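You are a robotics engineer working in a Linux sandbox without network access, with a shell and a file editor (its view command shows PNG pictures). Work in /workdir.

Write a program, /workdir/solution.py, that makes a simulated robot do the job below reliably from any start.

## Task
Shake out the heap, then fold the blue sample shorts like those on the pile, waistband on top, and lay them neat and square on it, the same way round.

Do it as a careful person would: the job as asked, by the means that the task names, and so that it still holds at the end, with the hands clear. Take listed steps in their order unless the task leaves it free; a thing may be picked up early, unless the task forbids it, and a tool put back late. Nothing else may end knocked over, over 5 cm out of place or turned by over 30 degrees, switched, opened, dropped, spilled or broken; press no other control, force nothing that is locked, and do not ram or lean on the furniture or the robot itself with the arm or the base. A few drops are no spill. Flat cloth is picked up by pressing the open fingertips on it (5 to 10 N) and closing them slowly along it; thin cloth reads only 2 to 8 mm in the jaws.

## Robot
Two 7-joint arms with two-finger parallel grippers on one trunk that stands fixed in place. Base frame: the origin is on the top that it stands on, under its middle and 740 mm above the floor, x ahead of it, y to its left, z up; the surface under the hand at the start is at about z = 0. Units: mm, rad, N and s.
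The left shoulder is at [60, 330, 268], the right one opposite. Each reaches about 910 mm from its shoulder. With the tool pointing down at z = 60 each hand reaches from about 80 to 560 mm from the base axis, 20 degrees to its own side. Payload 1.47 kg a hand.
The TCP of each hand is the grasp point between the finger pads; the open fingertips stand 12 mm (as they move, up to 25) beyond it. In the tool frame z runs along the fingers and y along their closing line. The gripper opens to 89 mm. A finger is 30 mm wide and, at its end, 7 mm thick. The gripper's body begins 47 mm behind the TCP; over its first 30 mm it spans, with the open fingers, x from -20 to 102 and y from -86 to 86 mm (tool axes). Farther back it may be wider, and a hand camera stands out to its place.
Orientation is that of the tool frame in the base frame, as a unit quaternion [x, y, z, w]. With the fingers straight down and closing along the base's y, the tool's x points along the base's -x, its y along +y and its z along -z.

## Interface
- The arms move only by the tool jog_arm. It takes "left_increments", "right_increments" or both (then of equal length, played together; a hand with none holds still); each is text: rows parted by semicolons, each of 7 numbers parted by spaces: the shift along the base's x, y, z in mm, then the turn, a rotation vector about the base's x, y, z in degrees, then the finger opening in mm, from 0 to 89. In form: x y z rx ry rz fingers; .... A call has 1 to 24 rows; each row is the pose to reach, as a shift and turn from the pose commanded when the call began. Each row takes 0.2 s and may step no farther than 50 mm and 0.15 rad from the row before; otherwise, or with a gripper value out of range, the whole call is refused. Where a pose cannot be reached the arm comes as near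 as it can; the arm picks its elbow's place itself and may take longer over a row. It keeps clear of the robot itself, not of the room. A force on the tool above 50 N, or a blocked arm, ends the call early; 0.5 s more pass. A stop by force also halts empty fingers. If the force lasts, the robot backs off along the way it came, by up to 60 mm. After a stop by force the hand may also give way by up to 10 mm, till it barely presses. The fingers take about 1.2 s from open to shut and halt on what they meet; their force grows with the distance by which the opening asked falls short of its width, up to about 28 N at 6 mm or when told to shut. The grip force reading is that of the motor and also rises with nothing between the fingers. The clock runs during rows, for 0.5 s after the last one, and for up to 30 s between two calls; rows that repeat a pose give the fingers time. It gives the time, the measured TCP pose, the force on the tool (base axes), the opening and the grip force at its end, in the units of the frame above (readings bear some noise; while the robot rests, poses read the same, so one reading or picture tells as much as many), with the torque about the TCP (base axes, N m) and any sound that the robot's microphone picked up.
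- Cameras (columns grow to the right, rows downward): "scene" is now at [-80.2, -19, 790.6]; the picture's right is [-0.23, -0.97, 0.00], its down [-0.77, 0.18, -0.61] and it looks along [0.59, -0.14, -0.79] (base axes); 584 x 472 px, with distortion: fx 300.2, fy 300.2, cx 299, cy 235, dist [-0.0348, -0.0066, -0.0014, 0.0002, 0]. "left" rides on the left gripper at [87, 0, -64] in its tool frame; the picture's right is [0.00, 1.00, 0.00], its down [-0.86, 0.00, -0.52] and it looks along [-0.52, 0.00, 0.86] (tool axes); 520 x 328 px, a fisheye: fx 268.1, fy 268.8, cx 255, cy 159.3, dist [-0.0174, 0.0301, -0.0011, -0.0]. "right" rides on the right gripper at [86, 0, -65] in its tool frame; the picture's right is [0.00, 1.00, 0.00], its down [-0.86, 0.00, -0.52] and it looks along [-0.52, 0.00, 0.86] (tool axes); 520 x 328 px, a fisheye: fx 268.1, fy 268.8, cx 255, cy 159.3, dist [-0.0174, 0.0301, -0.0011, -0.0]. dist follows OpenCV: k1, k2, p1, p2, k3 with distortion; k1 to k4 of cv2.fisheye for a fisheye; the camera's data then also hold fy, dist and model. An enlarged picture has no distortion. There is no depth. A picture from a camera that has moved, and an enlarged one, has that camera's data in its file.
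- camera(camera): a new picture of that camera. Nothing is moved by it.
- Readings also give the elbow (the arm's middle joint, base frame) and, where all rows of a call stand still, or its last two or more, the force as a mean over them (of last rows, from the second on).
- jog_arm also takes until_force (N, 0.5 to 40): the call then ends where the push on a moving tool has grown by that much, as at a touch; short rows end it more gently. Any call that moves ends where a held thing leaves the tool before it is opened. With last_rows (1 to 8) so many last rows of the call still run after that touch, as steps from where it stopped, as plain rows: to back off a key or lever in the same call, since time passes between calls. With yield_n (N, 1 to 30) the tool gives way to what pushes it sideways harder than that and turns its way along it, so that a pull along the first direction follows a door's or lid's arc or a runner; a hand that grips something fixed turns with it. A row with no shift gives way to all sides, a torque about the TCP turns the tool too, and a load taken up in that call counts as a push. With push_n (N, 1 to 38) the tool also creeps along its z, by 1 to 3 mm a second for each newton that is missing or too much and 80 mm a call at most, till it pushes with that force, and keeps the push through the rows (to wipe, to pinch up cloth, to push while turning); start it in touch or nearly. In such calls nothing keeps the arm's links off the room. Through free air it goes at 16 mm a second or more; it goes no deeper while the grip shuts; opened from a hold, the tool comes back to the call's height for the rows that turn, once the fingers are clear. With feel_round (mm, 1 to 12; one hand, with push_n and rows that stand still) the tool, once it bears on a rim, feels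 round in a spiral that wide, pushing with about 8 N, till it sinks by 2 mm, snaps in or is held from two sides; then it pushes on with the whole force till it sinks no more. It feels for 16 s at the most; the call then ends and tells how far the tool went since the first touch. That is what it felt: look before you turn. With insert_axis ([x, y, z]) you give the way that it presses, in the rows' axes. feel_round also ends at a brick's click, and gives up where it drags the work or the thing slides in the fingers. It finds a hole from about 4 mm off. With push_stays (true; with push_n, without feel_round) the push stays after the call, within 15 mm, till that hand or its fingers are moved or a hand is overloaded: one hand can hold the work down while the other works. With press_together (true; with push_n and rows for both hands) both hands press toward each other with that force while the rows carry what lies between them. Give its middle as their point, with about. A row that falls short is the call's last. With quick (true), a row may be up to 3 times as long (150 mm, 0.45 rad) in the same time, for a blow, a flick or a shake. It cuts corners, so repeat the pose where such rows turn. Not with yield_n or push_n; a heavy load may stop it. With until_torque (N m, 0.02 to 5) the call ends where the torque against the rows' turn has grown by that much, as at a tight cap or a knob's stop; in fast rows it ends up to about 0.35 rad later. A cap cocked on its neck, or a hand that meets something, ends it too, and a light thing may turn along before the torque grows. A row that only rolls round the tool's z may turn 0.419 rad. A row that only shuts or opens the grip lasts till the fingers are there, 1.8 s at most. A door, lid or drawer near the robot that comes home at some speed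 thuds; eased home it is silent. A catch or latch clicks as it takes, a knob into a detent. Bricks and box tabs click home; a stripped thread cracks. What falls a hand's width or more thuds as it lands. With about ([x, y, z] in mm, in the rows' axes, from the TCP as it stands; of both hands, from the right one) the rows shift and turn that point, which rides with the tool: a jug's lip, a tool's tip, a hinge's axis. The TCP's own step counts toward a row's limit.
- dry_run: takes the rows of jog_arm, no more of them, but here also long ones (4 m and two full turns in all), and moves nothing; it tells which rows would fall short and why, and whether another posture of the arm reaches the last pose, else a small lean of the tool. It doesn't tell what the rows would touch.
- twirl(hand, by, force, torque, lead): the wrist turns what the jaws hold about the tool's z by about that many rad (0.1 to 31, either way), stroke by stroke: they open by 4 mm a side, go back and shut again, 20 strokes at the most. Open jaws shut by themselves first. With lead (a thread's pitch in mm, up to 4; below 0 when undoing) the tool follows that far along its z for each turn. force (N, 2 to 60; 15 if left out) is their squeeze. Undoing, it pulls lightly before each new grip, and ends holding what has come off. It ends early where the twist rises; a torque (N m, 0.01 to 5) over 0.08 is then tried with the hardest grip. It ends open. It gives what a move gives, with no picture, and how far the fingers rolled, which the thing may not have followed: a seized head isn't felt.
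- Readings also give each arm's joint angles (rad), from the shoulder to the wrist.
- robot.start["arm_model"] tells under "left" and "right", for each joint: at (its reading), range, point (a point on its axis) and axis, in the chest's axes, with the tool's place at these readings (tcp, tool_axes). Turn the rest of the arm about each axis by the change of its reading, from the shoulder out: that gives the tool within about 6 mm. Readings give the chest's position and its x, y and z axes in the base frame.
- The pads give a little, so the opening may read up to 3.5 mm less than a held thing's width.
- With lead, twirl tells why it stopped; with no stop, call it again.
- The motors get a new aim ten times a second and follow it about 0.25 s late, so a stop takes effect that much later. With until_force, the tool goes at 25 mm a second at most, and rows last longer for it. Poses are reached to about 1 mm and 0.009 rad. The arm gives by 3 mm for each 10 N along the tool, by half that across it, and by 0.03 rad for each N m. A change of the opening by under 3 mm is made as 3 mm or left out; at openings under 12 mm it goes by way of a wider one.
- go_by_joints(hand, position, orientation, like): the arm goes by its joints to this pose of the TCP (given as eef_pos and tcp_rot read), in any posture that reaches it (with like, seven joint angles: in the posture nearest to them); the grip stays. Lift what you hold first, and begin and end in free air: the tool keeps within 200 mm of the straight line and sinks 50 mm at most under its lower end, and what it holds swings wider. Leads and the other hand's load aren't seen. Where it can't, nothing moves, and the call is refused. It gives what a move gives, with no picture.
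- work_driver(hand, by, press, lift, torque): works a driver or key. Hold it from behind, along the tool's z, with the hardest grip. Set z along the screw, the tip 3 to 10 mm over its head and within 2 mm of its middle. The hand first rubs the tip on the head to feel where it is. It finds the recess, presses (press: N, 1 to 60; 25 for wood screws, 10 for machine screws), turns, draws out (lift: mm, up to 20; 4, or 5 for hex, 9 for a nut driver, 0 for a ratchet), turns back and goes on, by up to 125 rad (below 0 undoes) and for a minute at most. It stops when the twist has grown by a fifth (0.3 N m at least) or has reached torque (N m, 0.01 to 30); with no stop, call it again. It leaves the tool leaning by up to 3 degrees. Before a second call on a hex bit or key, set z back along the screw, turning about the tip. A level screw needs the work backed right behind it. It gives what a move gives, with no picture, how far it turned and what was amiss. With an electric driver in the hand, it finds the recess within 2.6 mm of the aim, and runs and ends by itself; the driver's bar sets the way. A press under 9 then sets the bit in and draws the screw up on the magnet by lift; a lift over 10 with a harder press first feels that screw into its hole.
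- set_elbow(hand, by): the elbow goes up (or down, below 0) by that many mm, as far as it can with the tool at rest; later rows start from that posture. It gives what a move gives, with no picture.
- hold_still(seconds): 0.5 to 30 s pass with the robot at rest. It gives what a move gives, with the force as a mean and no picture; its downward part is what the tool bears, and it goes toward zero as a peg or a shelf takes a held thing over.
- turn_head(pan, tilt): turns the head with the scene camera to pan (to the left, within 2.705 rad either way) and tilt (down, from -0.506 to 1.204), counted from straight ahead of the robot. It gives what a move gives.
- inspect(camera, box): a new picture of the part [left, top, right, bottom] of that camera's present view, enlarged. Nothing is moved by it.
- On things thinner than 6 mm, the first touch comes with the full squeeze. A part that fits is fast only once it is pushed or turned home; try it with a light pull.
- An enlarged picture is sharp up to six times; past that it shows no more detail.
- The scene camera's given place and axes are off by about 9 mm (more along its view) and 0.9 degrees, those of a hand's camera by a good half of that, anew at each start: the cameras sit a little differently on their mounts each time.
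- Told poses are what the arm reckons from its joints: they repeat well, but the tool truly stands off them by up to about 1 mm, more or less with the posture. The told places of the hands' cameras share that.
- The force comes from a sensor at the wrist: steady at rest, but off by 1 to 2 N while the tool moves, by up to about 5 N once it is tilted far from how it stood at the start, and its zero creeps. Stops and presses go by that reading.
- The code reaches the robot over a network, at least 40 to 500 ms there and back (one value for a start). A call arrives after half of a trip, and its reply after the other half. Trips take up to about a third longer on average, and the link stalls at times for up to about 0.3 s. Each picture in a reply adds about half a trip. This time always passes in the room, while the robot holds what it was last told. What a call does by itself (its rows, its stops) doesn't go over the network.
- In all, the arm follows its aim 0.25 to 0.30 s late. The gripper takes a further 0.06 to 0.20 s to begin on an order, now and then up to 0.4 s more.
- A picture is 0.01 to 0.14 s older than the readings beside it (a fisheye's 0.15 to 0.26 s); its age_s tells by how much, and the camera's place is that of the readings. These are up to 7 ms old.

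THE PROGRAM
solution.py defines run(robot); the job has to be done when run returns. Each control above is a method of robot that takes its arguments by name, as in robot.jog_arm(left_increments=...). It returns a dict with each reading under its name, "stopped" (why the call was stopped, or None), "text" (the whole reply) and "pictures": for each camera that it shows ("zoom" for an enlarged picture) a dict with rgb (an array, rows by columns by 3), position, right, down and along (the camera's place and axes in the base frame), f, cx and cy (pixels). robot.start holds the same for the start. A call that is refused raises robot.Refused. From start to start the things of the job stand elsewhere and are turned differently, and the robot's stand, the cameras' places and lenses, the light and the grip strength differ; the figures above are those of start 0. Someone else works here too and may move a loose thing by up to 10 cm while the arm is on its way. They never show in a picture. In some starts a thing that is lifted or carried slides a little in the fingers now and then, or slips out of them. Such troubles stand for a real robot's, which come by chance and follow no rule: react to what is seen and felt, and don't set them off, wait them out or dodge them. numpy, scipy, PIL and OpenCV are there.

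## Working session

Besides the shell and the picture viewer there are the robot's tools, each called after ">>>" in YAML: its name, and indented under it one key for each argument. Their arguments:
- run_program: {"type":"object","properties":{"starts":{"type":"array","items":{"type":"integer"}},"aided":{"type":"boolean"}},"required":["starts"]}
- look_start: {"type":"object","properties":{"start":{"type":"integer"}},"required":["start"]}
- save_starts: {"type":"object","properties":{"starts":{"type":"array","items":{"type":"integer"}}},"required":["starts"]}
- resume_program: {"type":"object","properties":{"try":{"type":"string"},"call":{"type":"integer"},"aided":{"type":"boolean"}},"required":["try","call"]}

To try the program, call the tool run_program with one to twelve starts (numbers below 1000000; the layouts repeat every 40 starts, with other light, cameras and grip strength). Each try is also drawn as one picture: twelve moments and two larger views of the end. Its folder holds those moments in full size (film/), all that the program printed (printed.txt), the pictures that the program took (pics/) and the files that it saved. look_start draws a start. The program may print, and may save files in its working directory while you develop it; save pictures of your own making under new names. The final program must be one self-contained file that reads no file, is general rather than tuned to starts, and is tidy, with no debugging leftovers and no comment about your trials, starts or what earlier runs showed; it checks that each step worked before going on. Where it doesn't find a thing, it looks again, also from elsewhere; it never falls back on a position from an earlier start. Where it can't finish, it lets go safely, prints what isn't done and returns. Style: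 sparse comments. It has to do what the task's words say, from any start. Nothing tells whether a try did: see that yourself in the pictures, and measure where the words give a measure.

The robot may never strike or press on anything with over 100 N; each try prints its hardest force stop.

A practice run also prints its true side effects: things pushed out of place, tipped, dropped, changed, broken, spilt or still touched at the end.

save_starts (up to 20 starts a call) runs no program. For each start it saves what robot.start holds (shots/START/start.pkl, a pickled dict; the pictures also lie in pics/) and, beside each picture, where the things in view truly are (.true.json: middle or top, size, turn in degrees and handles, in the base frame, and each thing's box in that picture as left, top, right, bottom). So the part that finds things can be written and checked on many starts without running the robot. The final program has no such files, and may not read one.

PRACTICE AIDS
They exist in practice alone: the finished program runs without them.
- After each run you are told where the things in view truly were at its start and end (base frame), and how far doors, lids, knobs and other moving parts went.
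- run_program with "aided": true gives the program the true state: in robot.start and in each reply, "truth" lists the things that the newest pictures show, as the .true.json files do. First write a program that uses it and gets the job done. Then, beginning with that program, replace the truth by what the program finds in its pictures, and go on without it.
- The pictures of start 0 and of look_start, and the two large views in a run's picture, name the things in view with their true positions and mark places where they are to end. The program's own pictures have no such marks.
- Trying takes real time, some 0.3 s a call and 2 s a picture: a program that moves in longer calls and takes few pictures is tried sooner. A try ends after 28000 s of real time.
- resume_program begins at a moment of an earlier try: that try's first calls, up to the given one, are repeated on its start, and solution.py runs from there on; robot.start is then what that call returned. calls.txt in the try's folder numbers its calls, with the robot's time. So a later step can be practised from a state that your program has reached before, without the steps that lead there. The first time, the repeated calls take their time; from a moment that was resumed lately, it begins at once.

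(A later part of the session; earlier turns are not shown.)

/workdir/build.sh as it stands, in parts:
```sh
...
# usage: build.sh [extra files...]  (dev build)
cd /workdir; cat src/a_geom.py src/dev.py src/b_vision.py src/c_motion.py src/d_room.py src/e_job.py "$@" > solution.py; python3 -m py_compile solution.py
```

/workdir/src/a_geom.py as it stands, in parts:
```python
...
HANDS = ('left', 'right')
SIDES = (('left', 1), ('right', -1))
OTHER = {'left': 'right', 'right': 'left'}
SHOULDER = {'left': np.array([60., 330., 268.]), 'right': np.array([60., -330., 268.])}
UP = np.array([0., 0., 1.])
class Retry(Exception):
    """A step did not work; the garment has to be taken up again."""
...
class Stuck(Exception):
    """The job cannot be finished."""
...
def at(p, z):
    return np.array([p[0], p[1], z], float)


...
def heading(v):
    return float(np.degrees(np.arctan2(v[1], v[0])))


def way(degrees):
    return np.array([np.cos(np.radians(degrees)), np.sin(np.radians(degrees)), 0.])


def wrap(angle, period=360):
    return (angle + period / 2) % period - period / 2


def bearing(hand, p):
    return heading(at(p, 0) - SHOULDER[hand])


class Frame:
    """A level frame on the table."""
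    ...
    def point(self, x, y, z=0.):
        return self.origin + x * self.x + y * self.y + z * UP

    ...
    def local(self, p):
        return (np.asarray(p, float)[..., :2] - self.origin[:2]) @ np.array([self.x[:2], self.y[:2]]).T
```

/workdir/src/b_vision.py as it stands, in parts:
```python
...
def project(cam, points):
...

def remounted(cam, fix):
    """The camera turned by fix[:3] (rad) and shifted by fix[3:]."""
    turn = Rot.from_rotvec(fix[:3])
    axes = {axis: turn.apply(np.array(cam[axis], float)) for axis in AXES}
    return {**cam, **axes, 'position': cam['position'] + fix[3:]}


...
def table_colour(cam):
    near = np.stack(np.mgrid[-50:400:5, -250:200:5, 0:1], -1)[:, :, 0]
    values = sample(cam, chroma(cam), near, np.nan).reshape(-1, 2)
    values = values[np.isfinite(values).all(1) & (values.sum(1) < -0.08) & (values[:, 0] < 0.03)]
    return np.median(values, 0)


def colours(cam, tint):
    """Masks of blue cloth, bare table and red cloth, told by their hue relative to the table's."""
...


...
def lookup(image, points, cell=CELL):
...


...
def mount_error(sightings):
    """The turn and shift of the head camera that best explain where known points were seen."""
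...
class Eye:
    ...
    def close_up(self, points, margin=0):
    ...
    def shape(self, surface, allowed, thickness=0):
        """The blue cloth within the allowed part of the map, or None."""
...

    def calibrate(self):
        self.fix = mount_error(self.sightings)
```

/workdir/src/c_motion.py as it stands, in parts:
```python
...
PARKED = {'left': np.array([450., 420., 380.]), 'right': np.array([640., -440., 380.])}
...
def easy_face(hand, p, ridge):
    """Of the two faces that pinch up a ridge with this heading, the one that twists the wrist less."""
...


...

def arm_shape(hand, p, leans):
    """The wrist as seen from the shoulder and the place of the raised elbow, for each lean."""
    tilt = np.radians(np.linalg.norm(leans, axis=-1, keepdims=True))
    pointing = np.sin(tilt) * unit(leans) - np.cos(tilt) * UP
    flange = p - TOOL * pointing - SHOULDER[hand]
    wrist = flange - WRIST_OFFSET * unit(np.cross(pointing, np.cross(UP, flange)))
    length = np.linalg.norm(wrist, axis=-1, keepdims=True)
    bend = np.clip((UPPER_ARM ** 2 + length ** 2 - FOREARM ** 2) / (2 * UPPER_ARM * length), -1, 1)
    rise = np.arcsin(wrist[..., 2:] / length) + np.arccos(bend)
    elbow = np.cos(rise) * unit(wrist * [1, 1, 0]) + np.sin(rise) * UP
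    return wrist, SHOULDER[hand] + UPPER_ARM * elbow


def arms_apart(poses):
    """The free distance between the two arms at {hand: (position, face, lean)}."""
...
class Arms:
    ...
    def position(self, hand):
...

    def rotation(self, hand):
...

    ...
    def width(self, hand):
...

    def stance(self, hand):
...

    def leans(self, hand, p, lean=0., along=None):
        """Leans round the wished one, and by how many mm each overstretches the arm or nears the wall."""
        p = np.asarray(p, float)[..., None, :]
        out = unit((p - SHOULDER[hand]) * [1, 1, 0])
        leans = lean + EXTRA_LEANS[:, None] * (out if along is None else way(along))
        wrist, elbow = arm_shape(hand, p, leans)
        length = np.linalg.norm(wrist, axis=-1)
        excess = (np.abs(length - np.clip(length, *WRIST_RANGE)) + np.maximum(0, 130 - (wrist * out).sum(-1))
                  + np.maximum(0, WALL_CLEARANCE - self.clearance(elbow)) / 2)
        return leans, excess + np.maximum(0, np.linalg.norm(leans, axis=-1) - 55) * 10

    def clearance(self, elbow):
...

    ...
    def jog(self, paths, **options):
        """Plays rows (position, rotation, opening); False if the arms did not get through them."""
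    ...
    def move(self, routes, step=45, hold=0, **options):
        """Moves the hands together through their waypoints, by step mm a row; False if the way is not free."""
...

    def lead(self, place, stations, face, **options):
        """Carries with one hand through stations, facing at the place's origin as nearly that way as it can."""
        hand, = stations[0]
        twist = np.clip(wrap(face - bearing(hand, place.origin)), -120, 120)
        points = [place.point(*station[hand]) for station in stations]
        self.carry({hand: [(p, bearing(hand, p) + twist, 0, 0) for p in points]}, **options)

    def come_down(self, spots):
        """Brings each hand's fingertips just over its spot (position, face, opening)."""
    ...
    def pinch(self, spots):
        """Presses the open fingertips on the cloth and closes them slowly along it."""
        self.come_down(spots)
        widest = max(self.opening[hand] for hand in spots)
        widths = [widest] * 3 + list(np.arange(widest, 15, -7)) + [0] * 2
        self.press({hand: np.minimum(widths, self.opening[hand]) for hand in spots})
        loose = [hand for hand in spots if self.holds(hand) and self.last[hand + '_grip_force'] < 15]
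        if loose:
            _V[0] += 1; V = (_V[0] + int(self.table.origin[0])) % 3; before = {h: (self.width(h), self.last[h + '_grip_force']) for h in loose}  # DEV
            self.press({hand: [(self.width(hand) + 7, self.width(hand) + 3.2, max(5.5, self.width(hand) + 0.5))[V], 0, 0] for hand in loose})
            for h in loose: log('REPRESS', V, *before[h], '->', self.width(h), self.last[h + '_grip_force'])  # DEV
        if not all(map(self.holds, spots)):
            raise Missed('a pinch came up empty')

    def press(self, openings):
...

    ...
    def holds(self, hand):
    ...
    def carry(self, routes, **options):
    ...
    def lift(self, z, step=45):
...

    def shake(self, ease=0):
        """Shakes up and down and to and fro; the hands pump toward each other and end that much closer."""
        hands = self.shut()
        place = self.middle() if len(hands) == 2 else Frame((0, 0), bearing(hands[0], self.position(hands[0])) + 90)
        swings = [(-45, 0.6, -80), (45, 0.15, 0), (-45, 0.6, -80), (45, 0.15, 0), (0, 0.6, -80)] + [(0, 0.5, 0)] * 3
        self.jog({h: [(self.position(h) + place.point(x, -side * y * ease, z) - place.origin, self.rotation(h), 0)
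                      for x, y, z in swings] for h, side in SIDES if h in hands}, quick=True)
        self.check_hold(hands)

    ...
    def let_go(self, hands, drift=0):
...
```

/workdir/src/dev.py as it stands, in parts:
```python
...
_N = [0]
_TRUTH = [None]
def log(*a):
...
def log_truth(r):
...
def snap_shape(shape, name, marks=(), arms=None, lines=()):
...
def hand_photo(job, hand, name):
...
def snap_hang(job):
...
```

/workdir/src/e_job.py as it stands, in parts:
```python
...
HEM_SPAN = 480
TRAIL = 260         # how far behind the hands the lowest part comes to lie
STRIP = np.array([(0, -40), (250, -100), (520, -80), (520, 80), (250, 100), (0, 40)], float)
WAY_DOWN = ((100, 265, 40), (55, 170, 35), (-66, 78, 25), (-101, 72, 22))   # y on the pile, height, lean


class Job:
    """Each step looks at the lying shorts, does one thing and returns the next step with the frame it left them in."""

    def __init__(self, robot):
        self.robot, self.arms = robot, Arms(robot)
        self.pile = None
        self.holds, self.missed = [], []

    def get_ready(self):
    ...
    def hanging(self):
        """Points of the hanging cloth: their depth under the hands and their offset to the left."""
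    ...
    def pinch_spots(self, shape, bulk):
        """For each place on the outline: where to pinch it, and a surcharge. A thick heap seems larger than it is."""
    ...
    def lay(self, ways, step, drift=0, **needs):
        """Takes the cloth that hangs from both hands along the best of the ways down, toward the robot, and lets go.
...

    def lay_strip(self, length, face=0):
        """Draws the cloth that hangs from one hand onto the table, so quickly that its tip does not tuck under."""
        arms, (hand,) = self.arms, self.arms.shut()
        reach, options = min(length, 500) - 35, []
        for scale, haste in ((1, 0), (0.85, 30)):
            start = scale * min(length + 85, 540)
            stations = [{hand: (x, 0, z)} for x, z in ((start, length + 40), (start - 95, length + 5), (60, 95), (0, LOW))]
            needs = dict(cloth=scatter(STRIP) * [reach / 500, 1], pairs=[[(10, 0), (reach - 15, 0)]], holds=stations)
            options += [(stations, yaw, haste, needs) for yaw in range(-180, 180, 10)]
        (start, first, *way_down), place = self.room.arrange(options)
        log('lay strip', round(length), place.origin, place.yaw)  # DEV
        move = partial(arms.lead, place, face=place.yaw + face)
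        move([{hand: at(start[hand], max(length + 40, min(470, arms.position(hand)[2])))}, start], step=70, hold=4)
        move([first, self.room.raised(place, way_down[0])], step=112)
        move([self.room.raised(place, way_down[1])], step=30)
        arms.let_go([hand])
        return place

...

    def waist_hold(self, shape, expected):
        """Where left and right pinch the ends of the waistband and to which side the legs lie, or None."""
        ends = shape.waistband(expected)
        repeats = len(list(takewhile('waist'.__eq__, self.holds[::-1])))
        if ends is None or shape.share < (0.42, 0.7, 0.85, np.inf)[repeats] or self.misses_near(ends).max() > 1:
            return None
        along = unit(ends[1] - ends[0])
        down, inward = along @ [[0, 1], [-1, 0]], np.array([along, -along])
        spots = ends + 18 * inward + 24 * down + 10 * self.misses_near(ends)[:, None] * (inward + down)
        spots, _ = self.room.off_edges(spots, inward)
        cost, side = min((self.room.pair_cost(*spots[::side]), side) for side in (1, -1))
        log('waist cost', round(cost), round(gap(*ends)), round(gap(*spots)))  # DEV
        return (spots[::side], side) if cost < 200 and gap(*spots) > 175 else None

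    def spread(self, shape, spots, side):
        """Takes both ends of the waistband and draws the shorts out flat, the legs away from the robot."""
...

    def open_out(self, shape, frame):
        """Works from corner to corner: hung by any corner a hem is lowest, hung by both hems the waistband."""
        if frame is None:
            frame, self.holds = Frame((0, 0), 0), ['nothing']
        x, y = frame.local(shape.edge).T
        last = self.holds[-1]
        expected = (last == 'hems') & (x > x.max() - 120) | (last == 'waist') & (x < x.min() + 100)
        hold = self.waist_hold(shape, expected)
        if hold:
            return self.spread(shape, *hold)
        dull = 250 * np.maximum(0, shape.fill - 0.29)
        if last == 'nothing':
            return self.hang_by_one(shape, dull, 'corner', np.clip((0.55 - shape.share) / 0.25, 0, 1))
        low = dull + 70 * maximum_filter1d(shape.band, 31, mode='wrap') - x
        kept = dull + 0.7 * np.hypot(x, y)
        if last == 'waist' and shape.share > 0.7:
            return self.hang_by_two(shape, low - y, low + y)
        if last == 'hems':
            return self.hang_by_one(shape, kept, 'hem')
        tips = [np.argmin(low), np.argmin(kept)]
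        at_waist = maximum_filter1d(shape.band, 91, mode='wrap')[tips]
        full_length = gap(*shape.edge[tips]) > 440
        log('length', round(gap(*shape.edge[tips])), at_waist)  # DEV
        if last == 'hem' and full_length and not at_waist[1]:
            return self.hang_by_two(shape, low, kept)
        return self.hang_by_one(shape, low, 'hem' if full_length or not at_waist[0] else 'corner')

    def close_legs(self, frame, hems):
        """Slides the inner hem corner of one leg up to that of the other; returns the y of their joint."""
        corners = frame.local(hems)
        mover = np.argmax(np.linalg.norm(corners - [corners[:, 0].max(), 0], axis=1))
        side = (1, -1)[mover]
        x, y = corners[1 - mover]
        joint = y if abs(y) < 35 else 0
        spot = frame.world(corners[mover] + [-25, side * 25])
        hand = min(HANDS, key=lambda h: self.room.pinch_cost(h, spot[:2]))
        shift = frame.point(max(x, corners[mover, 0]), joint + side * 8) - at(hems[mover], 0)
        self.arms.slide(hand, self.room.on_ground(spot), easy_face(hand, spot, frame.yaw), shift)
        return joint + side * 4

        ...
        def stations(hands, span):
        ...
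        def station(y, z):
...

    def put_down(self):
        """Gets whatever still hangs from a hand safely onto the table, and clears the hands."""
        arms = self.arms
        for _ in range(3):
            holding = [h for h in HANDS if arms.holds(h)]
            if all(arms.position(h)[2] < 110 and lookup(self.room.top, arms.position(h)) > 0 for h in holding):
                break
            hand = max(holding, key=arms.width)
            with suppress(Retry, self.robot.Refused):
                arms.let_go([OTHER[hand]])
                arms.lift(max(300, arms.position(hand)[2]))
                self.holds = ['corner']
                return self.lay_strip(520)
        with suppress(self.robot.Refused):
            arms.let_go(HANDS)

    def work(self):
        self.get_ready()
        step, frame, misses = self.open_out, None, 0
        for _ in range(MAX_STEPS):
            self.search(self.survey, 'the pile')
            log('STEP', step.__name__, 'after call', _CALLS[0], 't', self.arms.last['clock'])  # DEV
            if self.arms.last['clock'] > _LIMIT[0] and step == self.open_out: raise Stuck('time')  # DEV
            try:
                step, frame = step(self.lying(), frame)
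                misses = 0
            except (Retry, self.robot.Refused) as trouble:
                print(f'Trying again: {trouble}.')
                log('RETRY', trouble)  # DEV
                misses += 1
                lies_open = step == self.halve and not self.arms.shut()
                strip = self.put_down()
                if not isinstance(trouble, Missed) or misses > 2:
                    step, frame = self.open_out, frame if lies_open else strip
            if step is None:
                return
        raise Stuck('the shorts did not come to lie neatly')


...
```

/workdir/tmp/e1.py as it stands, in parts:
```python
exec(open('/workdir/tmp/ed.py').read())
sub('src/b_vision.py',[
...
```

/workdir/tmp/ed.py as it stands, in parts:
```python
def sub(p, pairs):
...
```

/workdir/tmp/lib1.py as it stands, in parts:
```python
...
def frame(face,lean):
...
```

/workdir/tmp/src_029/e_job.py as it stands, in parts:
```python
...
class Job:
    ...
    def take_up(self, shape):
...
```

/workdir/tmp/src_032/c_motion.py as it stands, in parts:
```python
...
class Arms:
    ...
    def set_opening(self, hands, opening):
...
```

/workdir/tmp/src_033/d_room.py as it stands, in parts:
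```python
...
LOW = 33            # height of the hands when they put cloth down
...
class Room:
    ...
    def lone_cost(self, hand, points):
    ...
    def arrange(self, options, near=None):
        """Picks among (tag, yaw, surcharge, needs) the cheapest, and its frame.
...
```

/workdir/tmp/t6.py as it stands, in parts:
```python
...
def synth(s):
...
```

```bash
cd /workdir; cp -r src tmp/src_034; cat > tmp/e2.py <<'E'
exec(open('/workdir/tmp/ed.py').read())
import re
sub('src/c_motion.py',[
("""        return leans, excess + np.maximum(0, np.linalg.norm(leans, axis=-1) - 55) * 10
""","""        return leans, excess + np.maximum(0, np.linalg.norm(leans, axis=-1) - max(55, np.linalg.norm(lean))) * 10
"""),
("""            _V[0] += 1; V = (_V[0] + int(self.table.origin[0])) % 3; before = {h: (self.width(h), self.last[h + '_grip_force']) for h in loose}  # DEV
            self.press({hand: [(self.width(hand) + 7, self.width(hand) + 3.2, max(5.5, self.width(hand) + 0.5))[V], 0, 0] for hand in loose})
            for h in loose: log('REPRESS', V, *before[h], '->', self.width(h), self.last[h + '_grip_force'])  # DEV
""","""            self.press({hand: [self.width(hand) + 3.2, 0, 0] for hand in loose})
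"""),
("""def arm_shape(hand, p, leans):""",'''def from_side(hand, p, opening):
    """The waypoint for a hand that reaches in from its own side, with its camera underneath."""
    return p, 90 * SIDE[hand], 70 * way(-90 * SIDE[hand]), opening


def arm_shape(hand, p, leans):'''),
("""    def lead(self, place, stations, face, **options):
        \"\"\"Carries with one hand through stations, facing at the place's origin as nearly that way as it can.\"\"\"
        hand, = stations[0]
        twist = np.clip(wrap(face - bearing(hand, place.origin)), -120, 120)
        points = [place.point(*station[hand]) for station in stations]
        self.carry({hand: [(p, bearing(hand, p) + twist, 0, 0) for p in points]}, **options)

""",""),
("""    def shake(self, ease=0):""","""    def set_opening(self, hand, opening):
        self.jog({hand: [(self.position(hand), self.rotation(hand), opening)]})

    def shake(self, ease=0):"""),
])
sub('src/a_geom.py',[("OTHER = {","SIDE = dict(SIDES)\nOTHER = {")])
sub('src/b_vision.py',[
("""    def calibrate(self):
        self.fix = mount_error(self.sightings)
""","""    def calibrate(self):
        self.fix = mount_error(self.sightings)
        self.hand_tints = {hand: table_colour(self.from_hand(hand)) for hand in HANDS}

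    def from_hand(self, hand):
        reply = self.robot.camera(camera=hand)
        log_truth(reply)  # DEV
        return reply['pictures'][hand]
"""),
("""def remounted(cam, fix):""",'''def carve(points, cam, mask, slack):
    """Those of the points that lie within slack mm of the mask's cone of sight."""
    uv = project(cam, points)
    away = map_coordinates(cv2.distanceTransform((~mask).astype(np.uint8), cv2.DIST_L2, 5), uv.T[::-1], order=1, cval=1e4)
    return points[away * np.linalg.norm(points - cam['position'], axis=1) / cam['f'] < slack]


def remounted(cam, fix):'''),
])
s=open('src/e_job.py').read()
a=s.index("    def lay_strip("); b=s.index("    def waist_hold(")
s=s[:a]+'''    def take_up(self, shape, wish, bulk=0.2):
        """Lifts the cloth by one point; returns the hand that holds it."""
        spots, cost = self.pinch_spots(shape, bulk)
        cost = np.array([cost + wish + self.room.lone_cost(hand, spots) for hand in HANDS])
        which, i = np.unravel_index(np.argmin(cost), cost.shape)
        hand = HANDS[which]
        log('take one %.2f' % shape.share)  # DEV
        snap_shape(shape, 'lie', [spots[i]])  # DEV
        self.pinch({hand: (spots[i], easy_face(hand, spots[i], heading(shape.inward[i])))})
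        self.arms.lift(220, step=80)
        return hand

    def hang_from(self, holder, place):
        """Lets the cloth hang from one hand, while the other one lets go beside it, and shakes it."""
        arms, free = self.arms, OTHER[holder]
        route = {holder: [(place.point(0, 0, HIGH), 90 * SIDE[holder], 0, 0)]}
        if arms.holds(free):
            route[free] = [from_side(free, place.point(0, SIDE[free] * 0.4 * arms.span(), HIGH - 0.8 * arms.span()), 0)]
        arms.carry(route, step=70)
        arms.move({free: [from_side(free, place.point(0, SIDE[free] * 230, 330), 0)]}, step=70) if 0 else None  # DEV
        if arms.holds(free):
            arms.set_opening(free, CATCH)
        arms.move({free: [from_side(free, place.point(60, SIDE[free] * 230, 300), CATCH)]}, step=100)
        arms.shake()

    def lowest_tip(self, holder):
        """Where the hanging cloth ends, by its outlines seen from the head and from the free hand."""
        arms, eye, free = self.arms, self.eye, OTHER[holder]
        top = arms.position(holder)
        tip = top - min(self.hanging()[:, 0].max(), 580) * UP
        points = top + np.mgrid[-150:151:4, -150:151:4, -630:-150:4].reshape(3, -1).T
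        views = []  # DEV
        for x in (65, -65):
            arms.move({free: [from_side(free, at(top, tip[2] + 55) + [x, SIDE[free] * 180, 0], CATCH)]}, hold=2)
            cam = eye.from_hand(free)
            views.append((cam, _TRUTH[0]))  # DEV
            points = carve(points, cam, colours(cam, eye.hand_tints[free])[0], 2)
            if x > 0 and len(points):
                cam = eye.close_up(points[::20], 5)
                views.append((cam, _TRUTH[0]))  # DEV
                points = carve(points, cam, colours(cam, eye.tint)[0], 8)
            if len(points) < 200:
                save_views(self, holder, views, None)  # DEV
                raise Retry('the shorts do not hang in view')
            tip = tip_of(points)
        views.append((eye.from_hand(free), _TRUTH[0]))  # DEV
        tip = save_views(self, holder, views, tip)  # DEV
        return tip

    def catch_tip(self, holder):
        """Takes the lowest tip of the hanging cloth with the free hand."""
        arms, free = self.arms, OTHER[holder]
        for rise in (14, 20, 28):
            grip = self.lowest_tip(holder) + rise * UP
            arms.move({free: [from_side(free, grip + [0, SIDE[free] * back, 0], CATCH) for back in (100, 0)]}, step=30, hold=1)
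            hand_photo(self, free, 'at')  # DEV
            arms.set_opening(free, 0)
            log('CATCH', rise, 'w', arms.width(free), 'g', arms.last[free + '_grip_force'])  # DEV
            if arms.holds(free):
                return
            arms.move({free: [from_side(free, grip + [0, SIDE[free] * back, 0], CATCH) for back in (0, 180)]})
        raise Retry('the hanging tip could not be caught')

    def shake_open(self, holder):
        """Passes the cloth from hand to hand by its lowest tip, till it hangs from both outer hem corners.

        Hung by any corner, a hem corner is lowest."""
        arms = self.arms
        _, place = self.room.arrange([(None, 0, 0, dict(under=[(0, 0)]))], near=(420, -50))
        for _ in range(6):
            self.hang_from(holder, place)
            snap_hang(self)  # DEV
            self.catch_tip(holder)
            length = np.linalg.norm(arms.position('left') - arms.position('right'))
            span = min(length - 25, HEM_SPAN)
            arms.carry({h: [(place.point(0, side * span / 2, 520), 90 * side, 0, 0)] for h, side in SIDES}, step=60, hold=1)
            if length > 490:
                arms.shake()
            snap_hang(self)  # DEV
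            if length > 490:
                points = self.hanging()
                bottom = [points[np.abs(points[:, 1] - y) < 8, 0].max(initial=0) for y in (-110, -55, 0, 55, 110)]
                log('BOTTOM', round(length), bottom)  # DEV
                if min(bottom) > 255 and 'regrasp' not in _STOP:
                    return points
            if arms.last['clock'] > _LIMIT[0]: raise Stuck('time')  # DEV
            holder = OTHER[holder]
        raise Retry('the shorts do not open')

    def lay_by_hems(self, points):
        """Lays the shorts that hang from their hems so that the waistband lies free."""
        length = min(points[:, 0].max(), 350)
        # Drawn in over the table's edge, the lowest part cannot tuck under.
        ways = [([(x, 420), (x, length - 115), (70, length - 115), (0, LOW)],
                 dict(beyond=[(x - 60, y) for y in (-130, 0, 130)])) for x in range(380, 570, 60)]
        cloth = points[::len(points) // 60] * [(TRAIL + 20) / points[:, 0].max(), 1]
        self.holds.append('hems')
        return self.lay(ways, 42, cloth=cloth, pairs=[[(TRAIL, 125), (TRAIL, -125)]])

'''+s[b:]
a=s.index("    def open_out("); b=s.index("    def close_legs(")
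s=s[:a]+'''    def open_out(self, shape, frame):
        """Spreads the shorts by their waistband if it lies free; otherwise shakes them open first."""
        if frame is None:
            frame, self.holds = Frame((0, 0), 0), ['nothing']
        x, y = frame.local(shape.edge).T
        last = self.holds[-1]
        expected = (last == 'hems') & (x > x.max() - 120) | (last == 'waist') & (x < x.min() + 100)
        hold = self.waist_hold(shape, expected)
        if hold:
            return self.spread(shape, *hold)
        wish = 250 * np.maximum(0, shape.fill - 0.29) + 40 * maximum_filter1d(shape.band, 31, mode='wrap')
        if last != 'nothing':
            wish += (x if last == 'hems' else -x) / 3 - np.abs(y) / 2
        holder = self.take_up(shape, wish, np.clip((0.55 - shape.share) / 0.25, 0.2, 1))
        return self.open_out, self.lay_by_hems(self.shake_open(holder))

'''+s[b:]
a=s.index("    def put_down("); b=s.index("    def work(")
s=s[:a]+'''    def put_down(self):
        """Gets whatever still hangs from a hand safely onto the table, and clears the hands."""
        arms = self.arms
        for _ in range(3):
            holding = [h for h in HANDS if arms.holds(h)]
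            if all(arms.position(h)[2] < 130 and lookup(self.room.top, arms.position(h)) > 0 for h in holding):
                break
            hand = max(holding, key=lambda h: arms.position(h)[2])
            with suppress(Retry, self.robot.Refused):
                arms.let_go([OTHER[hand]])
                arms.lift(max(400, arms.position(hand)[2]))
                needs = dict(under=[(0, 0)], bare=[(-60, 0), (60, 0), (0, -60), (0, 60)], holds=[{hand: (0, 0, 100)}])
                _, place = self.room.arrange([(None, 0, 0, needs)], near=(420, -150))
                arms.carry({hand: [(place.point(0, 0, z), bearing(hand, place.origin), 0, 0) for z in (600, 110)]})
        with suppress(self.robot.Refused):
            arms.let_go(HANDS)

'''+s[b:]
s=s.replace("""                strip = self.put_down()
""","""                self.put_down()
""").replace("frame if lies_open else strip","frame if lies_open else None")
s=s.replace("""STRIP = np.array([(0, -40), (250, -100), (520, -80), (520, 80), (250, 100), (0, 40)], float)
""","""HIGH = 730          # height of the hand that the cloth hangs from
CATCH = 66          # opening of the hand that catches its tip
""")
s=s.replace("""        arms.move({free: [from_side(free, place.point(0, SIDE[free] * 230, 330), 0)]}, step=70) if 0 else None  # DEV
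""","")
s=s.replace('''class Job:''','''def tip_of(points):
    """The lowest end of a cloud of points, level with its very end."""
    bottom = np.partition(points[:, 2], 5)[5]
    ends = points[points[:, 2] <= bottom + 4]
    end = ends[np.argmin(np.linalg.norm(ends - np.median(ends, 0), axis=1))]
    return at(points[np.linalg.norm(points - end, axis=1) < 28].mean(0), bottom)


class Job:''')
open('src/e_job.py','w').write(s)
open('src/dev.py','a').write('''
def save_views(job, holder, views, tip):
    import pickle
    enc = lambda c: {**c, 'rgb': cv2.imencode('.png', c['rgb'])[1]}
    _N[0] += 1; top = job.arms.position(holder)
    pickle.dump({'views': [(enc(c), t) for c, t in views], 'top': top, 'holder': holder, 'tip': tip, 'tint': job.eye.tint, 'hand_tints': job.eye.hand_tints}, open('v%02d_tip.pkl' % _N[0], 'wb'))
    if tip is None or not _TRUTH[0]: return tip
    cs = [np.array(t['own_corners']) for _, t in views if t]; c = cs[-1]; k = np.argmin(c[:, 2])
    log('TIP', holder, 'L', round(top[2] - tip[2]), 'est-true', 'HHWW'[k], tip - c[k], 'second', 'HHWW'[np.argsort(c[:, 2])[1]], c[np.argsort(c[:, 2])[1]] - c[k], 'motion', [(q[k] - c[k]).round().astype(int).tolist() for q in cs[:-1]])
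    if 'aid' in _STOP and top[2] - c[k, 2] > 470 and np.linalg.norm(tip - c[k]) > 60: log('AIDED'); return c[k]
    return tip
''')
E
python3 tmp/e2.py; cat > tmp/x4.py <<'E'
_LIMIT[0] = 95; _STOP += ['aid', 'regrasp']
E
./build.sh tmp/x4.py; cat tmp/off.py tmp/pol.py | head -40; sed -n '/def arrange/,$p' src/d_room.py | head -5
```

```text
import sys,glob,json,os,pickle
src=''.join(open('/workdir/src/'+f).read() for f in ('a_geom.py','dev.py','b_vision.py','c_motion.py','d_room.py','e_job.py'))
exec(src)
def log(*a): print(*a)
def load(p):
    c={k:(np.array(v) if isinstance(v,list) else v) for k,v in json.load(open(p[:-4]+'.json')).items()}; c['rgb']=cv2.imread(p)[:,:,::-1]; return c
def loadv(p):
    c=pickle.load(open(p,'rb')); c['rgb']=cv2.imdecode(c['rgb'],1); return c
def calib(s,use=(0,1,3,4,5)):
    fs=sorted(glob.glob(f'/workdir/runs/012_start{s}/pics/*zoom.png')); lg=json.load(open(f'/workdir/runs/012_start{s}/log.json')); S=[]
    for i,(f,(h,p,q,w)) in enumerate(zip(fs,lg)):
        if i not in use: continue
        c=load(f); p=np.array(p); R=Rot.from_quat(q); o=finger_offset(c,p,R,w)
        if o is not None: S.append((c,p+R.apply([0,0,6]),project(c,p+R.apply([0,0,6]))+o))
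    return mount_error(S)
def fake(s):
    class R: start=None
    j=Job(R); sc=remounted(load(sorted(glob.glob(f'/workdir/runs/012_start{s}/pics/*scene.png'))[-1]),calib(s))
    class E:
        tint=table_colour(sc)
        whole=staticmethod(lambda:sc)
    j.eye=E; j.survey(); j.sc=sc; return j
exec(open('/workdir/tmp/st.py').read().split("if __name__")[0])
import builtins
def jobof(folder):
    class R: start=None
    j=Job(R); d=pickle.load(open(folder+'/job.pkl','rb'))
    class E:
        tint=d['tint']; told=d['told']; whole=staticmethod(lambda:d['cam'])
    j.eye=E; globals()['save_job']=lambda j:None; j.survey(); return j
if  __name__=='__main__':
  for folder in sorted(glob.glob('/workdir/runs/'+sys.argv[1])):
    _l=log; log=lambda *a:None; j=jobof(folder); log=_l; out=[]
    for f in sorted(glob.glob(folder+'/v*_lie.pkl')):
        sh=get(f); C=np.array([to_map(sh,p) for p in sh.truth['own_corners']])
        log=lambda *a:None; pair,spots=j.choose_hold(sh); log=_l
        d=np.linalg.norm(spots[:,None]-C,axis=-1)
        out.append('%s %.2f %s len %d'%(f[-11:-8],sh.share,' '.join('HHWW'[k.argmin()]+'%d'%k.min() for k in d),gap(*sh.edge[pair])))
    print(folder[-8:],' | '.join(out))
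    def arrange(self, options, near=None):
        """Picks among (tag, yaw, surcharge, needs) the cheapest, and its frame.

        needs lists, in that frame: points of lying cloth; points to be pinched next, by either hand (pairs) or by
        left and right (grips); stations {hand: (x, y, z)} on the way (holds); and points that should be well
```

```bash
cd /workdir; cat > tmp/t7.py <<'E'
exec(open('/workdir/tmp/t6.py').read().split("if __name__=='__main__':\n  for s")[0])
K={}; exec(open('/workdir/tmp/k2.py').read().split("if __name__=='__main__':\n  for tip")[0],K)
np.set_printoptions(precision=1,suppress=True,linewidth=200)
hand_photo=lambda *a:None
for s in [int(a) for a in sys.argv[1:]]:
    j=synth(s); log=print; Q={h:np.array([0,0,0,1.5,0,1.2,0]) for h in HANDS}; last={h:(PARKED[h],j.arms.rotation(h)) for h in HANDS}
    def log_jog(a,g):
        for h in g:
            p0,r0=last[h]; d=(a.rotation(h)*r0.inv()).as_rotvec()
            for t in np.linspace(0,1,6)[1:]: Q[h],e,pts=K['ik2'](h,p0+(a.position(h)-p0)*t,Rot.from_rotvec(d*t)*r0,Q[h])
            last[h]=a.position(h),a.rotation(h)
            print(h[0],'t%.1f'%a.last['clock'],a.position(h).round(),'face %d'%a.stance(h)[0],a.stance(h)[1][:2].round(),'q',Q[h],'e%d'%e,'wall %d'%a.clearance(pts[3]),'apart %d'%arms_apart({h:(a.position(h),*a.stance(h)) for h in HANDS}))
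    def tip(holder):
        top=j.arms.position(holder); t=top-[20,10,560]; free=OTHER[holder]
        for x in (65,-65): print(j.arms.move({free: [from_side(free, at(top, t[2] + 55) + [x, SIDE[free] * 180, 0], CATCH)]}, hold=2))
        return t
    j.lowest_tip=tip; j.hanging=lambda:np.array([(d,y) for d in range(40,370,5) for y in range(-140,141,5)])
    _STOP[:]=['regrasp']; _LIMIT[0]=45
    j.arms.move({'left':[((480,-180,220),-50,0,0)]})
    try: j.shake_open('left')
    except (Stuck,Retry) as e: print(e)
E
python3 tmp/t7.py 0
```

```text
l t3.4 [ 480. -180.  220.] face -49 [ 1. -1.] q [ 0.9  0.7  0.   1.1 -0.   1.3  0. ] e0 wall 582 apart 152
arrange 0 Non [430. -50.   0.] 0.0
l t5.6 [430. -50. 730.] face 90 [ 38. -39.] q [ 0.8 -0.   0.   1.  -0.   1.2  2.4] e0 wall 604 apart 337
r t7.4 [ 490. -280.  300.] face -89 [-0. 70.] q [-0.4  0.1 -0.   2.1  1.   1.7  0.9] e0 wall 166 apart 365
l t9.6 [430. -50. 730.] face 90 [ 38. -39.] q [ 0.8 -0.   0.   1.  -0.   1.2  2.4] e0 wall 604 apart 365
r t11.0 [ 495. -230.  225.] face -89 [-0. 70.] q [-0.3  0.2  0.   2.2  1.1  1.5  0.8] e0 wall 186 apart 356
True
r t12.6 [ 365. -230.  225.] face -90 [-9. 67.] q [-0.4 -0.1 -0.   2.5  1.   1.6  0.8] e0 wall 142 apart 376
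True
r t15.0 [410. -60. 184.] face -89 [-0. 70.] q [ 0.2 -0.   0.   2.5  1.5  1.2  0.7] e0 wall 179 apart 325
r t15.8 [410. -60. 184.] face -89 [-0. 70.] q [ 0.2 -0.   0.   2.5  1.5  1.2  0.7] e0 wall 179 apart 325
CATCH 14 w 4 g 20
l t18.2 [430. 190. 520.] face 89 [0. 0.] q [ 0.4 -0.1 -0.   1.2 -0.   2.   1.9] e0 wall 618 apart 379
r t18.2 [ 430. -290.  520.] face -90 [-0. -0.] q [ 0.1 -0.1  0.   1.3  0.   2.   1.7] e0 wall 144 apart 379
l t20.4 [430. 190. 520.] face 89 [0. 0.] q [ 0.4 -0.1 -0.   1.2 -0.   2.   1.9] e0 wall 618 apart 379
r t20.4 [ 430. -290.  520.] face -90 [-0. -0.] q [ 0.1 -0.1  0.   1.3  0.   2.   1.7] e0 wall 144 apart 379
BOTTOM 546 [np.int64(365), np.int64(365), np.int64(365), np.int64(365), np.int64(365)]
r t22.0 [430. -50. 730.] face -89 [38. 29.] q [ 0.6 -0.1  0.   1.   0.   1.4  2.2] e0 wall 146 apart 406
l t22.0 [430. 142. 346.] face 90 [  0. -70.] q [-0.1 -0.3 -0.   2.4  1.2  1.5  1.1] e0 wall 580 apart 406
l t22.8 [430. 142. 346.] face 90 [  0. -70.] q [-0.1 -0.3 -0.   2.4  1.2  1.5  1.1] e0 wall 580 apart 406
l t23.6 [490. 180. 300.] face 90 [  0. -70.] q [-0.2 -0.  -0.   2.2  1.2  1.5  0.9] e0 wall 646 apart 427
r t25.8 [430. -50. 730.] face -89 [38. 29.] q [ 0.6 -0.1  0.   1.   0.   1.4  2.2] e0 wall 146 apart 427
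l t27.2 [495. 130. 225.] face 90 [  0. -70.] q [-0.   0.1  0.   2.3  1.3  1.3  0.8] e0 wall 668 apart 414
True
l t28.8 [365. 130. 225.] face 90 [  0. -70.] q [-0.1 -0.3  0.   2.7  1.3  1.3  0.8] e0 wall 579 apart 456
True
l t31.2 [410. -60. 184.] face 90 [  0. -70.] q [0.5 0.1 0.  2.4 1.8 1.  0.7] e0 wall 626 apart 350
l t32.0 [410. -60. 184.] face 90 [  0. -70.] q [0.5 0.1 0.  2.4 1.8 1.  0.7] e0 wall 626 apart 350
CATCH 14 w 4 g 20
l t34.2 [430. 190. 520.] face 89 [0. 0.] q [ 0.4 -0.1  0.   1.2 -0.   2.   1.9] e0 wall 618 apart 379
r t34.2 [ 430. -290.  520.] face -90 [-0. -0.] q [ 0.1 -0.1 -0.   1.3  0.   2.   1.7] e0 wall 144 apart 379
l t36.4 [430. 190. 520.] face 89 [0. 0.] q [ 0.4 -0.1  0.   1.2 -0.   2.   1.9] e0 wall 618 apart 379
r t36.4 [ 430. -290.  520.] face -90 [-0. -0.] q [ 0.1 -0.1 -0.   1.3  0.   2.   1.7] e0 wall 144 apart 379
BOTTOM 546 [np.int64(365), np.int64(365), np.int64(365), np.int64(365), np.int64(365)]
l t38.0 [430. -50. 730.] face 90 [ 38. -39.] q [ 0.8 -0.   0.   1.  -0.   1.2  2.4] e0 wall 604 apart 364
r t38.0 [ 430. -242.  346.] face -89 [-3. 69.] q [-0.4 -0.2 -0.   2.2  1.   1.8  1. ] e0 wall 139 apart 364
r t38.8 [ 430. -242.  346.] face -89 [-3. 69.] q [-0.4 -0.2 -0.   2.2  1.   1.8  1. ] e0 wall 139 apart 364
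r t39.6 [ 490. -280.  300.] face -89 [-0. 70.] q [-0.4  0.1 -0.   2.1  1.   1.7  0.9] e0 wall 166 apart 365
l t41.8 [430. -50. 730.] face 90 [ 38. -39.] q [ 0.8 -0.   0.   1.  -0.   1.2  2.4] e0 wall 604 apart 365
r t43.2 [ 495. -230.  225.] face -89 [-0. 70.] q [-0.3  0.2  0.   2.2  1.1  1.5  0.8] e0 wall 186 apart 356
True
r t44.8 [ 365. -230.  225.] face -89 [-9. 67.] q [-0.4 -0.1 -0.   2.5  1.   1.6  0.8] e0 wall 142 apart 376
True
r t47.2 [410. -60. 184.] face -89 [-0. 70.] q [ 0.2 -0.   0.   2.5  1.5  1.2  0.7] e0 wall 179 apart 325
r t48.0 [410. -60. 184.] face -89 [-0. 70.] q [ 0.2 -0.   0.   2.5  1.5  1.2  0.7] e0 wall 179 apart 325
CATCH 14 w 4 g 20
l t50.4 [430. 190. 520.] face 89 [0. 0.] q [ 0.4 -0.1 -0.   1.2 -0.   2.   1.9] e0 wall 618 apart 380
r t50.4 [ 430. -290.  520.] face -90 [-0.  0.] q [ 0.1 -0.1  0.   1.3  0.   2.   1.7] e0 wall 144 apart 380
l t52.6 [430. 190. 520.] face 89 [0. 0.] q [ 0.4 -0.1 -0.   1.2 -0.   2.   1.9] e0 wall 618 apart 380
r t52.6 [ 430. -290.  520.] face -90 [-0.  0.] q [ 0.1 -0.1  0.   1.3  0.   2.   1.7] e0 wall 144 apart 380
BOTTOM 546 [np.int64(365), np.int64(365), np.int64(365), np.int64(365), np.int64(365)]
time
```

>>> run_program:
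  starts: [80,82,83,85,89,92,94,102,109,113,115,116]
  aided: true

```text
start 80: the program ran to its end; ended at 108 s after 81 calls; force stops 0; side effects: none; picture: runs/035_start80/film.png
truly, at the start (base frame, mm): blue sample shorts middle [487.0, -187.0, 32.0], its own corners (two of the hem, then the upper outer ends) [[429.0, -187.0, 1.0], [539.0, -257.0, 2.0], [549.0, -198.0, 2.0], [460.0, -95.0, 1.0]], the middle of its top edge [565.0, -114.0, 4.0], 23% lying open; folded shorts middle [239.0, 113.0, 30.0], turned 153.0 degrees; folded shorts middle [242.0, 105.0, 14.0], turned 151.0 degrees; sample board middle [241.0, 107.0, 3.0], turned 152.0 degrees
truly, at the end (base frame, mm): blue sample shorts middle [382.0, -183.0, 29.0], its own corners (two of the hem, then the upper outer ends) [[433.0, -152.0, 2.0], [416.0, -128.0, 55.0], [311.0, -119.0, 18.0], [354.0, -253.0, 2.0]], the middle of its top edge [306.0, -128.0, 1.0], 22% lying open
Trying again: the cloth slipped out of the fingers.
Trying again: the hanging tip could not be caught.
Not done: the shorts are not folded on the pile, as time.

start 82: the program ran to its end; ended at 114 s after 77 calls; force stops 0; side effects: none; picture: runs/035_start82/film.png
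truly, at the start (base frame, mm): blue sample shorts middle [317.0, -167.0, 28.0], its own corners (two of the hem, then the upper outer ends) [[313.0, -135.0, 1.0], [321.0, -231.0, 1.0], [310.0, -221.0, 15.0], [281.0, -198.0, 1.0]], the middle of its top edge [335.0, -247.0, 41.0], 24% lying open; folded shorts middle [375.0, 301.0, 30.0], turned 92.0 degrees; folded shorts middle [370.0, 295.0, 14.0], turned 90.0 degrees; sample board middle [371.0, 296.0, 3.0], turned 91.0 degrees
truly, at the end (base frame, mm): blue sample shorts middle [351.0, -161.0, 30.0], its own corners (two of the hem, then the upper outer ends) [[422.0, -195.0, 1.0], [428.0, -179.0, 75.0], [246.0, -143.0, 13.0], [325.0, -144.0, 2.0]], the middle of its top edge [324.0, -221.0, 3.0], 20% lying open; folded shorts middle [375.0, 301.0, 30.0], turned 92.0 degrees; folded shorts middle [370.0, 295.0, 14.0], turned 90.0 degrees; sample board middle [371.0, 296.0, 3.0], turned 91.0 degrees
Not done: the shorts are not folded on the pile, as time.

start 83: the program ran to its end; ended at 141 s after 95 calls; force stops 0; side effects: none; picture: runs/035_start83/film.png
truly, at the start (base frame, mm): blue sample shorts middle [311.0, -177.0, 32.0], its own corners (two of the hem, then the upper outer ends) [[271.0, -136.0, 1.0], [299.0, -263.0, 2.0], [348.0, -228.0, 2.0], [358.0, -92.0, 1.0]], the middle of its top edge [419.0, -180.0, 4.0], 23% lying open; folded shorts middle [306.0, 154.0, 30.0], turned 82.0 degrees; folded shorts middle [299.0, 148.0, 14.0], turned 80.0 degrees; sample board middle [301.0, 149.0, 3.0], turned 81.0 degrees
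truly, at the end (base frame, mm): blue sample shorts middle [371.0, -114.0, 30.0], its own corners (two of the hem, then the upper outer ends) [[368.0, -113.0, 99.0], [340.0, -143.0, 1.0], [382.0, -59.0, 2.0], [292.0, -150.0, 2.0]], the middle of its top edge [327.0, -40.0, 10.0], 20% lying open
Not done: the shorts are not folded on the pile, as time.

start 85: the program ran to its end; ended at 114 s after 72 calls; force stops 0; side effects: none; picture: runs/035_start85/film.png
truly, at the start (base frame, mm): blue sample shorts middle [522.0, -134.0, 32.0], its own corners (two of the hem, then the upper outer ends) [[579.0, -134.0, 1.0], [469.0, -64.0, 2.0], [460.0, -123.0, 2.0], [548.0, -226.0, 1.0]], the middle of its top edge [443.0, -207.0, 4.0], 23% lying open; folded shorts middle [288.0, 97.0, 30.0], turned 146.0 degrees; folded shorts middle [290.0, 89.0, 14.0], turned 143.0 degrees; sample board middle [290.0, 90.0, 3.0], turned 145.0 degrees; graded nest leaflet middle [578.0, -791.0, 120.0], turned 135.0 degrees
truly, at the end (base frame, mm): blue sample shorts middle [451.0, -177.0, 30.0], its own corners (two of the hem, then the upper outer ends) [[421.0, -154.0, 1.0], [425.0, -132.0, 2.0], [455.0, -163.0, 35.0], [396.0, -116.0, 41.0]], the middle of its top edge [472.0, -126.0, 65.0], 17% lying open
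Trying again: the hands did not get where they should.
Trying again: the hands did not get where they should.
Not done: the shorts are not folded on the pile, as time.

start 89: the program ran to its end; ended at 103 s after 64 calls; force stops 0; side effects: none; picture: runs/035_start89/film.png
truly, at the start (base frame, mm): blue sample shorts middle [522.0, -134.0, 32.0], its own corners (two of the hem, then the upper outer ends) [[579.0, -134.0, 1.0], [469.0, -64.0, 2.0], [460.0, -123.0, 2.0], [548.0, -226.0, 1.0]], the middle of its top edge [443.0, -207.0, 4.0], 23% lying open; folded shorts middle [255.0, 119.0, 30.0], turned 116.0 degrees; folded shorts middle [252.0, 111.0, 14.0], turned 113.0 degrees; sample board middle [253.0, 112.0, 3.0], turned 115.0 degrees; graded nest leaflet middle [578.0, -791.0, 120.0], turned 135.0 degrees
truly, at the end (base frame, mm): blue sample shorts middle [373.0, -188.0, 30.0], its own corners (two of the hem, then the upper outer ends) [[405.0, -213.0, 2.0], [457.0, -184.0, 33.0], [381.0, -96.0, 2.0], [343.0, -131.0, 3.0]], the middle of its top edge [460.0, -113.0, 1.0], 23% lying open
Trying again: the hands did not get where they should.
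Not done: the shorts are not folded on the pile, as time.

start 92: the program ran to its end; ended at 129 s after 84 calls; force stops 0; side effects: none; picture: runs/035_start92/film.png
truly, at the start (base frame, mm): blue sample shorts middle [486.0, -169.0, 32.0], its own corners (two of the hem, then the upper outer ends) [[544.0, -169.0, 1.0], [434.0, -99.0, 2.0], [424.0, -158.0, 2.0], [513.0, -261.0, 1.0]], the middle of its top edge [408.0, -242.0, 4.0], 23% lying open; folded shorts middle [197.0, 114.0, 30.0], turned 134.0 degrees; folded shorts middle [197.0, 106.0, 14.0], turned 131.0 degrees
truly, at the end (base frame, mm): blue sample shorts middle [382.0, -168.0, 28.0], its own corners (two of the hem, then the upper outer ends) [[499.0, -190.0, 3.0], [411.0, -58.0, 2.0], [374.0, -244.0, 2.0], [480.0, -146.0, 2.0]], the middle of its top edge [434.0, -234.0, 7.0], 23% lying open
Not done: the shorts are not folded on the pile, as time.

start 94: the program ran to its end; ended at 139 s after 95 calls; force stops 0; side effects: none; picture: runs/035_start94/film.png
truly, at the start (base frame, mm): blue sample shorts middle [486.0, -170.0, 32.0], its own corners (two of the hem, then the upper outer ends) [[543.0, -170.0, 1.0], [434.0, -100.0, 2.0], [424.0, -159.0, 2.0], [513.0, -262.0, 1.0]], the middle of its top edge [407.0, -243.0, 4.0], 23% lying open; graded nest leaflet middle [541.0, -827.0, 120.0], turned 135.0 degrees; folded shorts middle [185.0, 159.0, 30.0], turned 140.0 degrees
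truly, at the end (base frame, mm): blue sample shorts middle [394.0, -134.0, 28.0], its own corners (two of the hem, then the upper outer ends) [[490.0, -118.0, 51.0], [415.0, -33.0, 1.0], [323.0, -145.0, 2.0], [472.0, -206.0, 17.0]], the middle of its top edge [396.0, -233.0, 1.0], 22% lying open
Not done: the shorts are not folded on the pile, as time.

start 102: the program ran to its end; ended at 134 s after 103 calls; force stops 0; side effects: none; picture: runs/035_start102/film.png
truly, at the start (base frame, mm): blue sample shorts middle [324.0, -163.0, 32.0], its own corners (two of the hem, then the upper outer ends) [[365.0, -204.0, 1.0], [337.0, -77.0, 2.0], [288.0, -112.0, 2.0], [278.0, -248.0, 1.0]], the middle of its top edge [217.0, -160.0, 4.0], 23% lying open; folded shorts middle [316.0, 148.0, 30.0], turned 105.0 degrees; folded shorts middle [313.0, 140.0, 14.0], turned 102.0 degrees; sample board middle [313.0, 142.0, 3.0], turned 104.0 degrees
truly, at the end (base frame, mm): blue sample shorts middle [327.0, -188.0, 21.0], its own corners (two of the hem, then the upper outer ends) [[408.0, -112.0, 10.0], [343.0, -102.0, 4.0], [347.0, -277.0, 2.0], [411.0, -156.0, 2.0]], the middle of its top edge [395.0, -237.0, 13.0], 29% lying open
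Not done: the shorts are not folded on the pile, as time.

start 109: the program ran to its end; ended at 115 s after 90 calls; force stops 0; side effects: none; picture: runs/035_start109/film.png
truly, at the start (base frame, mm): blue sample shorts middle [451.0, -152.0, 32.0], its own corners (two of the hem, then the upper outer ends) [[394.0, -152.0, 1.0], [504.0, -222.0, 2.0], [513.0, -162.0, 2.0], [424.0, -59.0, 1.0]], the middle of its top edge [530.0, -79.0, 4.0], 23% lying open; folded shorts middle [214.0, 80.0, 30.0], turned 142.0 degrees; folded shorts middle [215.0, 72.0, 14.0], turned 140.0 degrees; sample board middle [215.0, 74.0, 3.0], turned 141.0 degrees
truly, at the end (base frame, mm): blue sample shorts middle [450.0, 117.0, 35.0], its own corners (two of the hem, then the upper outer ends) [[347.0, 124.0, 39.0], [351.0, 118.0, 32.0], [465.0, 131.0, 2.0], [537.0, 117.0, 1.0]], the middle of its top edge [481.0, 218.0, -24.0], 19% lying open
Trying again: the shorts do not hang in view.
Not done: the shorts are not folded on the pile, as time.

start 113: the program ran to its end; ended at 122 s after 84 calls; force stops 0; side effects: none; picture: runs/035_start113/film.png
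truly, at the start (base frame, mm): blue sample shorts middle [489.0, -179.0, 28.0], its own corners (two of the hem, then the upper outer ends) [[515.0, -199.0, 1.0], [441.0, -137.0, 1.0], [456.0, -137.0, 15.0], [493.0, -131.0, 1.0]], the middle of its top edge [420.0, -136.0, 41.0], 24% lying open; folded shorts middle [206.0, 128.0, 30.0], turned 137.0 degrees; folded shorts middle [207.0, 120.0, 14.0], turned 134.0 degrees; graded nest leaflet middle [543.0, -826.0, 120.0], turned 135.0 degrees; sample board middle [207.0, 122.0, 3.0], turned 135.0 degrees
truly, at the end (base frame, mm): blue sample shorts middle [398.0, -148.0, 31.0], its own corners (two of the hem, then the upper outer ends) [[444.0, -93.0, 1.0], [433.0, -172.0, 75.0], [463.0, -241.0, 1.0], [364.0, -180.0, 1.0]], the middle of its top edge [331.0, -195.0, 6.0], 22% lying open
Not done: the shorts are not folded on the pile, as time.

start 115: the program ran to its end; ended at 110 s after 87 calls; force stops 0; side effects: none; picture: runs/035_start115/film.png
truly, at the start (base frame, mm): blue sample shorts middle [324.0, -163.0, 32.0], its own corners (two of the hem, then the upper outer ends) [[365.0, -204.0, 1.0], [337.0, -77.0, 2.0], [288.0, -112.0, 2.0], [278.0, -248.0, 1.0]], the middle of its top edge [217.0, -160.0, 4.0], 23% lying open; folded shorts middle [313.0, 160.0, 30.0], turned 93.0 degrees; folded shorts middle [308.0, 154.0, 14.0], turned 90.0 degrees; sample board middle [309.0, 155.0, 3.0], turned 92.0 degrees
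truly, at the end (base frame, mm): blue sample shorts middle [361.0, -186.0, 31.0], its own corners (two of the hem, then the upper outer ends) [[301.0, -196.0, 2.0], [348.0, -143.0, 97.0], [366.0, -266.0, 1.0], [384.0, -121.0, 2.0]], the middle of its top edge [425.0, -236.0, 3.0], 18% lying open
Trying again: the hanging tip could not be caught.
Not done: the shorts are not folded on the pile, as time.

start 116: the program ran to its end; ended at 124 s after 85 calls; force stops 0; side effects: none; picture: runs/035_start116/film.png
truly, at the start (base frame, mm): blue sample shorts middle [319.0, -173.0, 28.0], its own corners (two of the hem, then the upper outer ends) [[323.0, -205.0, 1.0], [315.0, -109.0, 1.0], [326.0, -119.0, 15.0], [355.0, -142.0, 1.0]], the middle of its top edge [301.0, -93.0, 41.0], 24% lying open; folded shorts middle [310.0, 218.0, 30.0], turned 76.0 degrees; folded shorts middle [303.0, 214.0, 14.0], turned 73.0 degrees; sample board middle [304.0, 215.0, 3.0], turned 75.0 degrees
truly, at the end (base frame, mm): blue sample shorts middle [343.0, -164.0, 27.0], its own corners (two of the hem, then the upper outer ends) [[374.0, -99.0, 1.0], [393.0, -202.0, 81.0], [440.0, -134.0, 4.0], [316.0, -173.0, 2.0]], the middle of its top edge [360.0, -242.0, 7.0], 24% lying open; folded shorts middle [310.0, 218.0, 30.0], turned 76.0 degrees; folded shorts middle [303.0, 214.0, 14.0], turned 73.0 degrees
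Not done: the shorts are not folded on the pile, as time.
```

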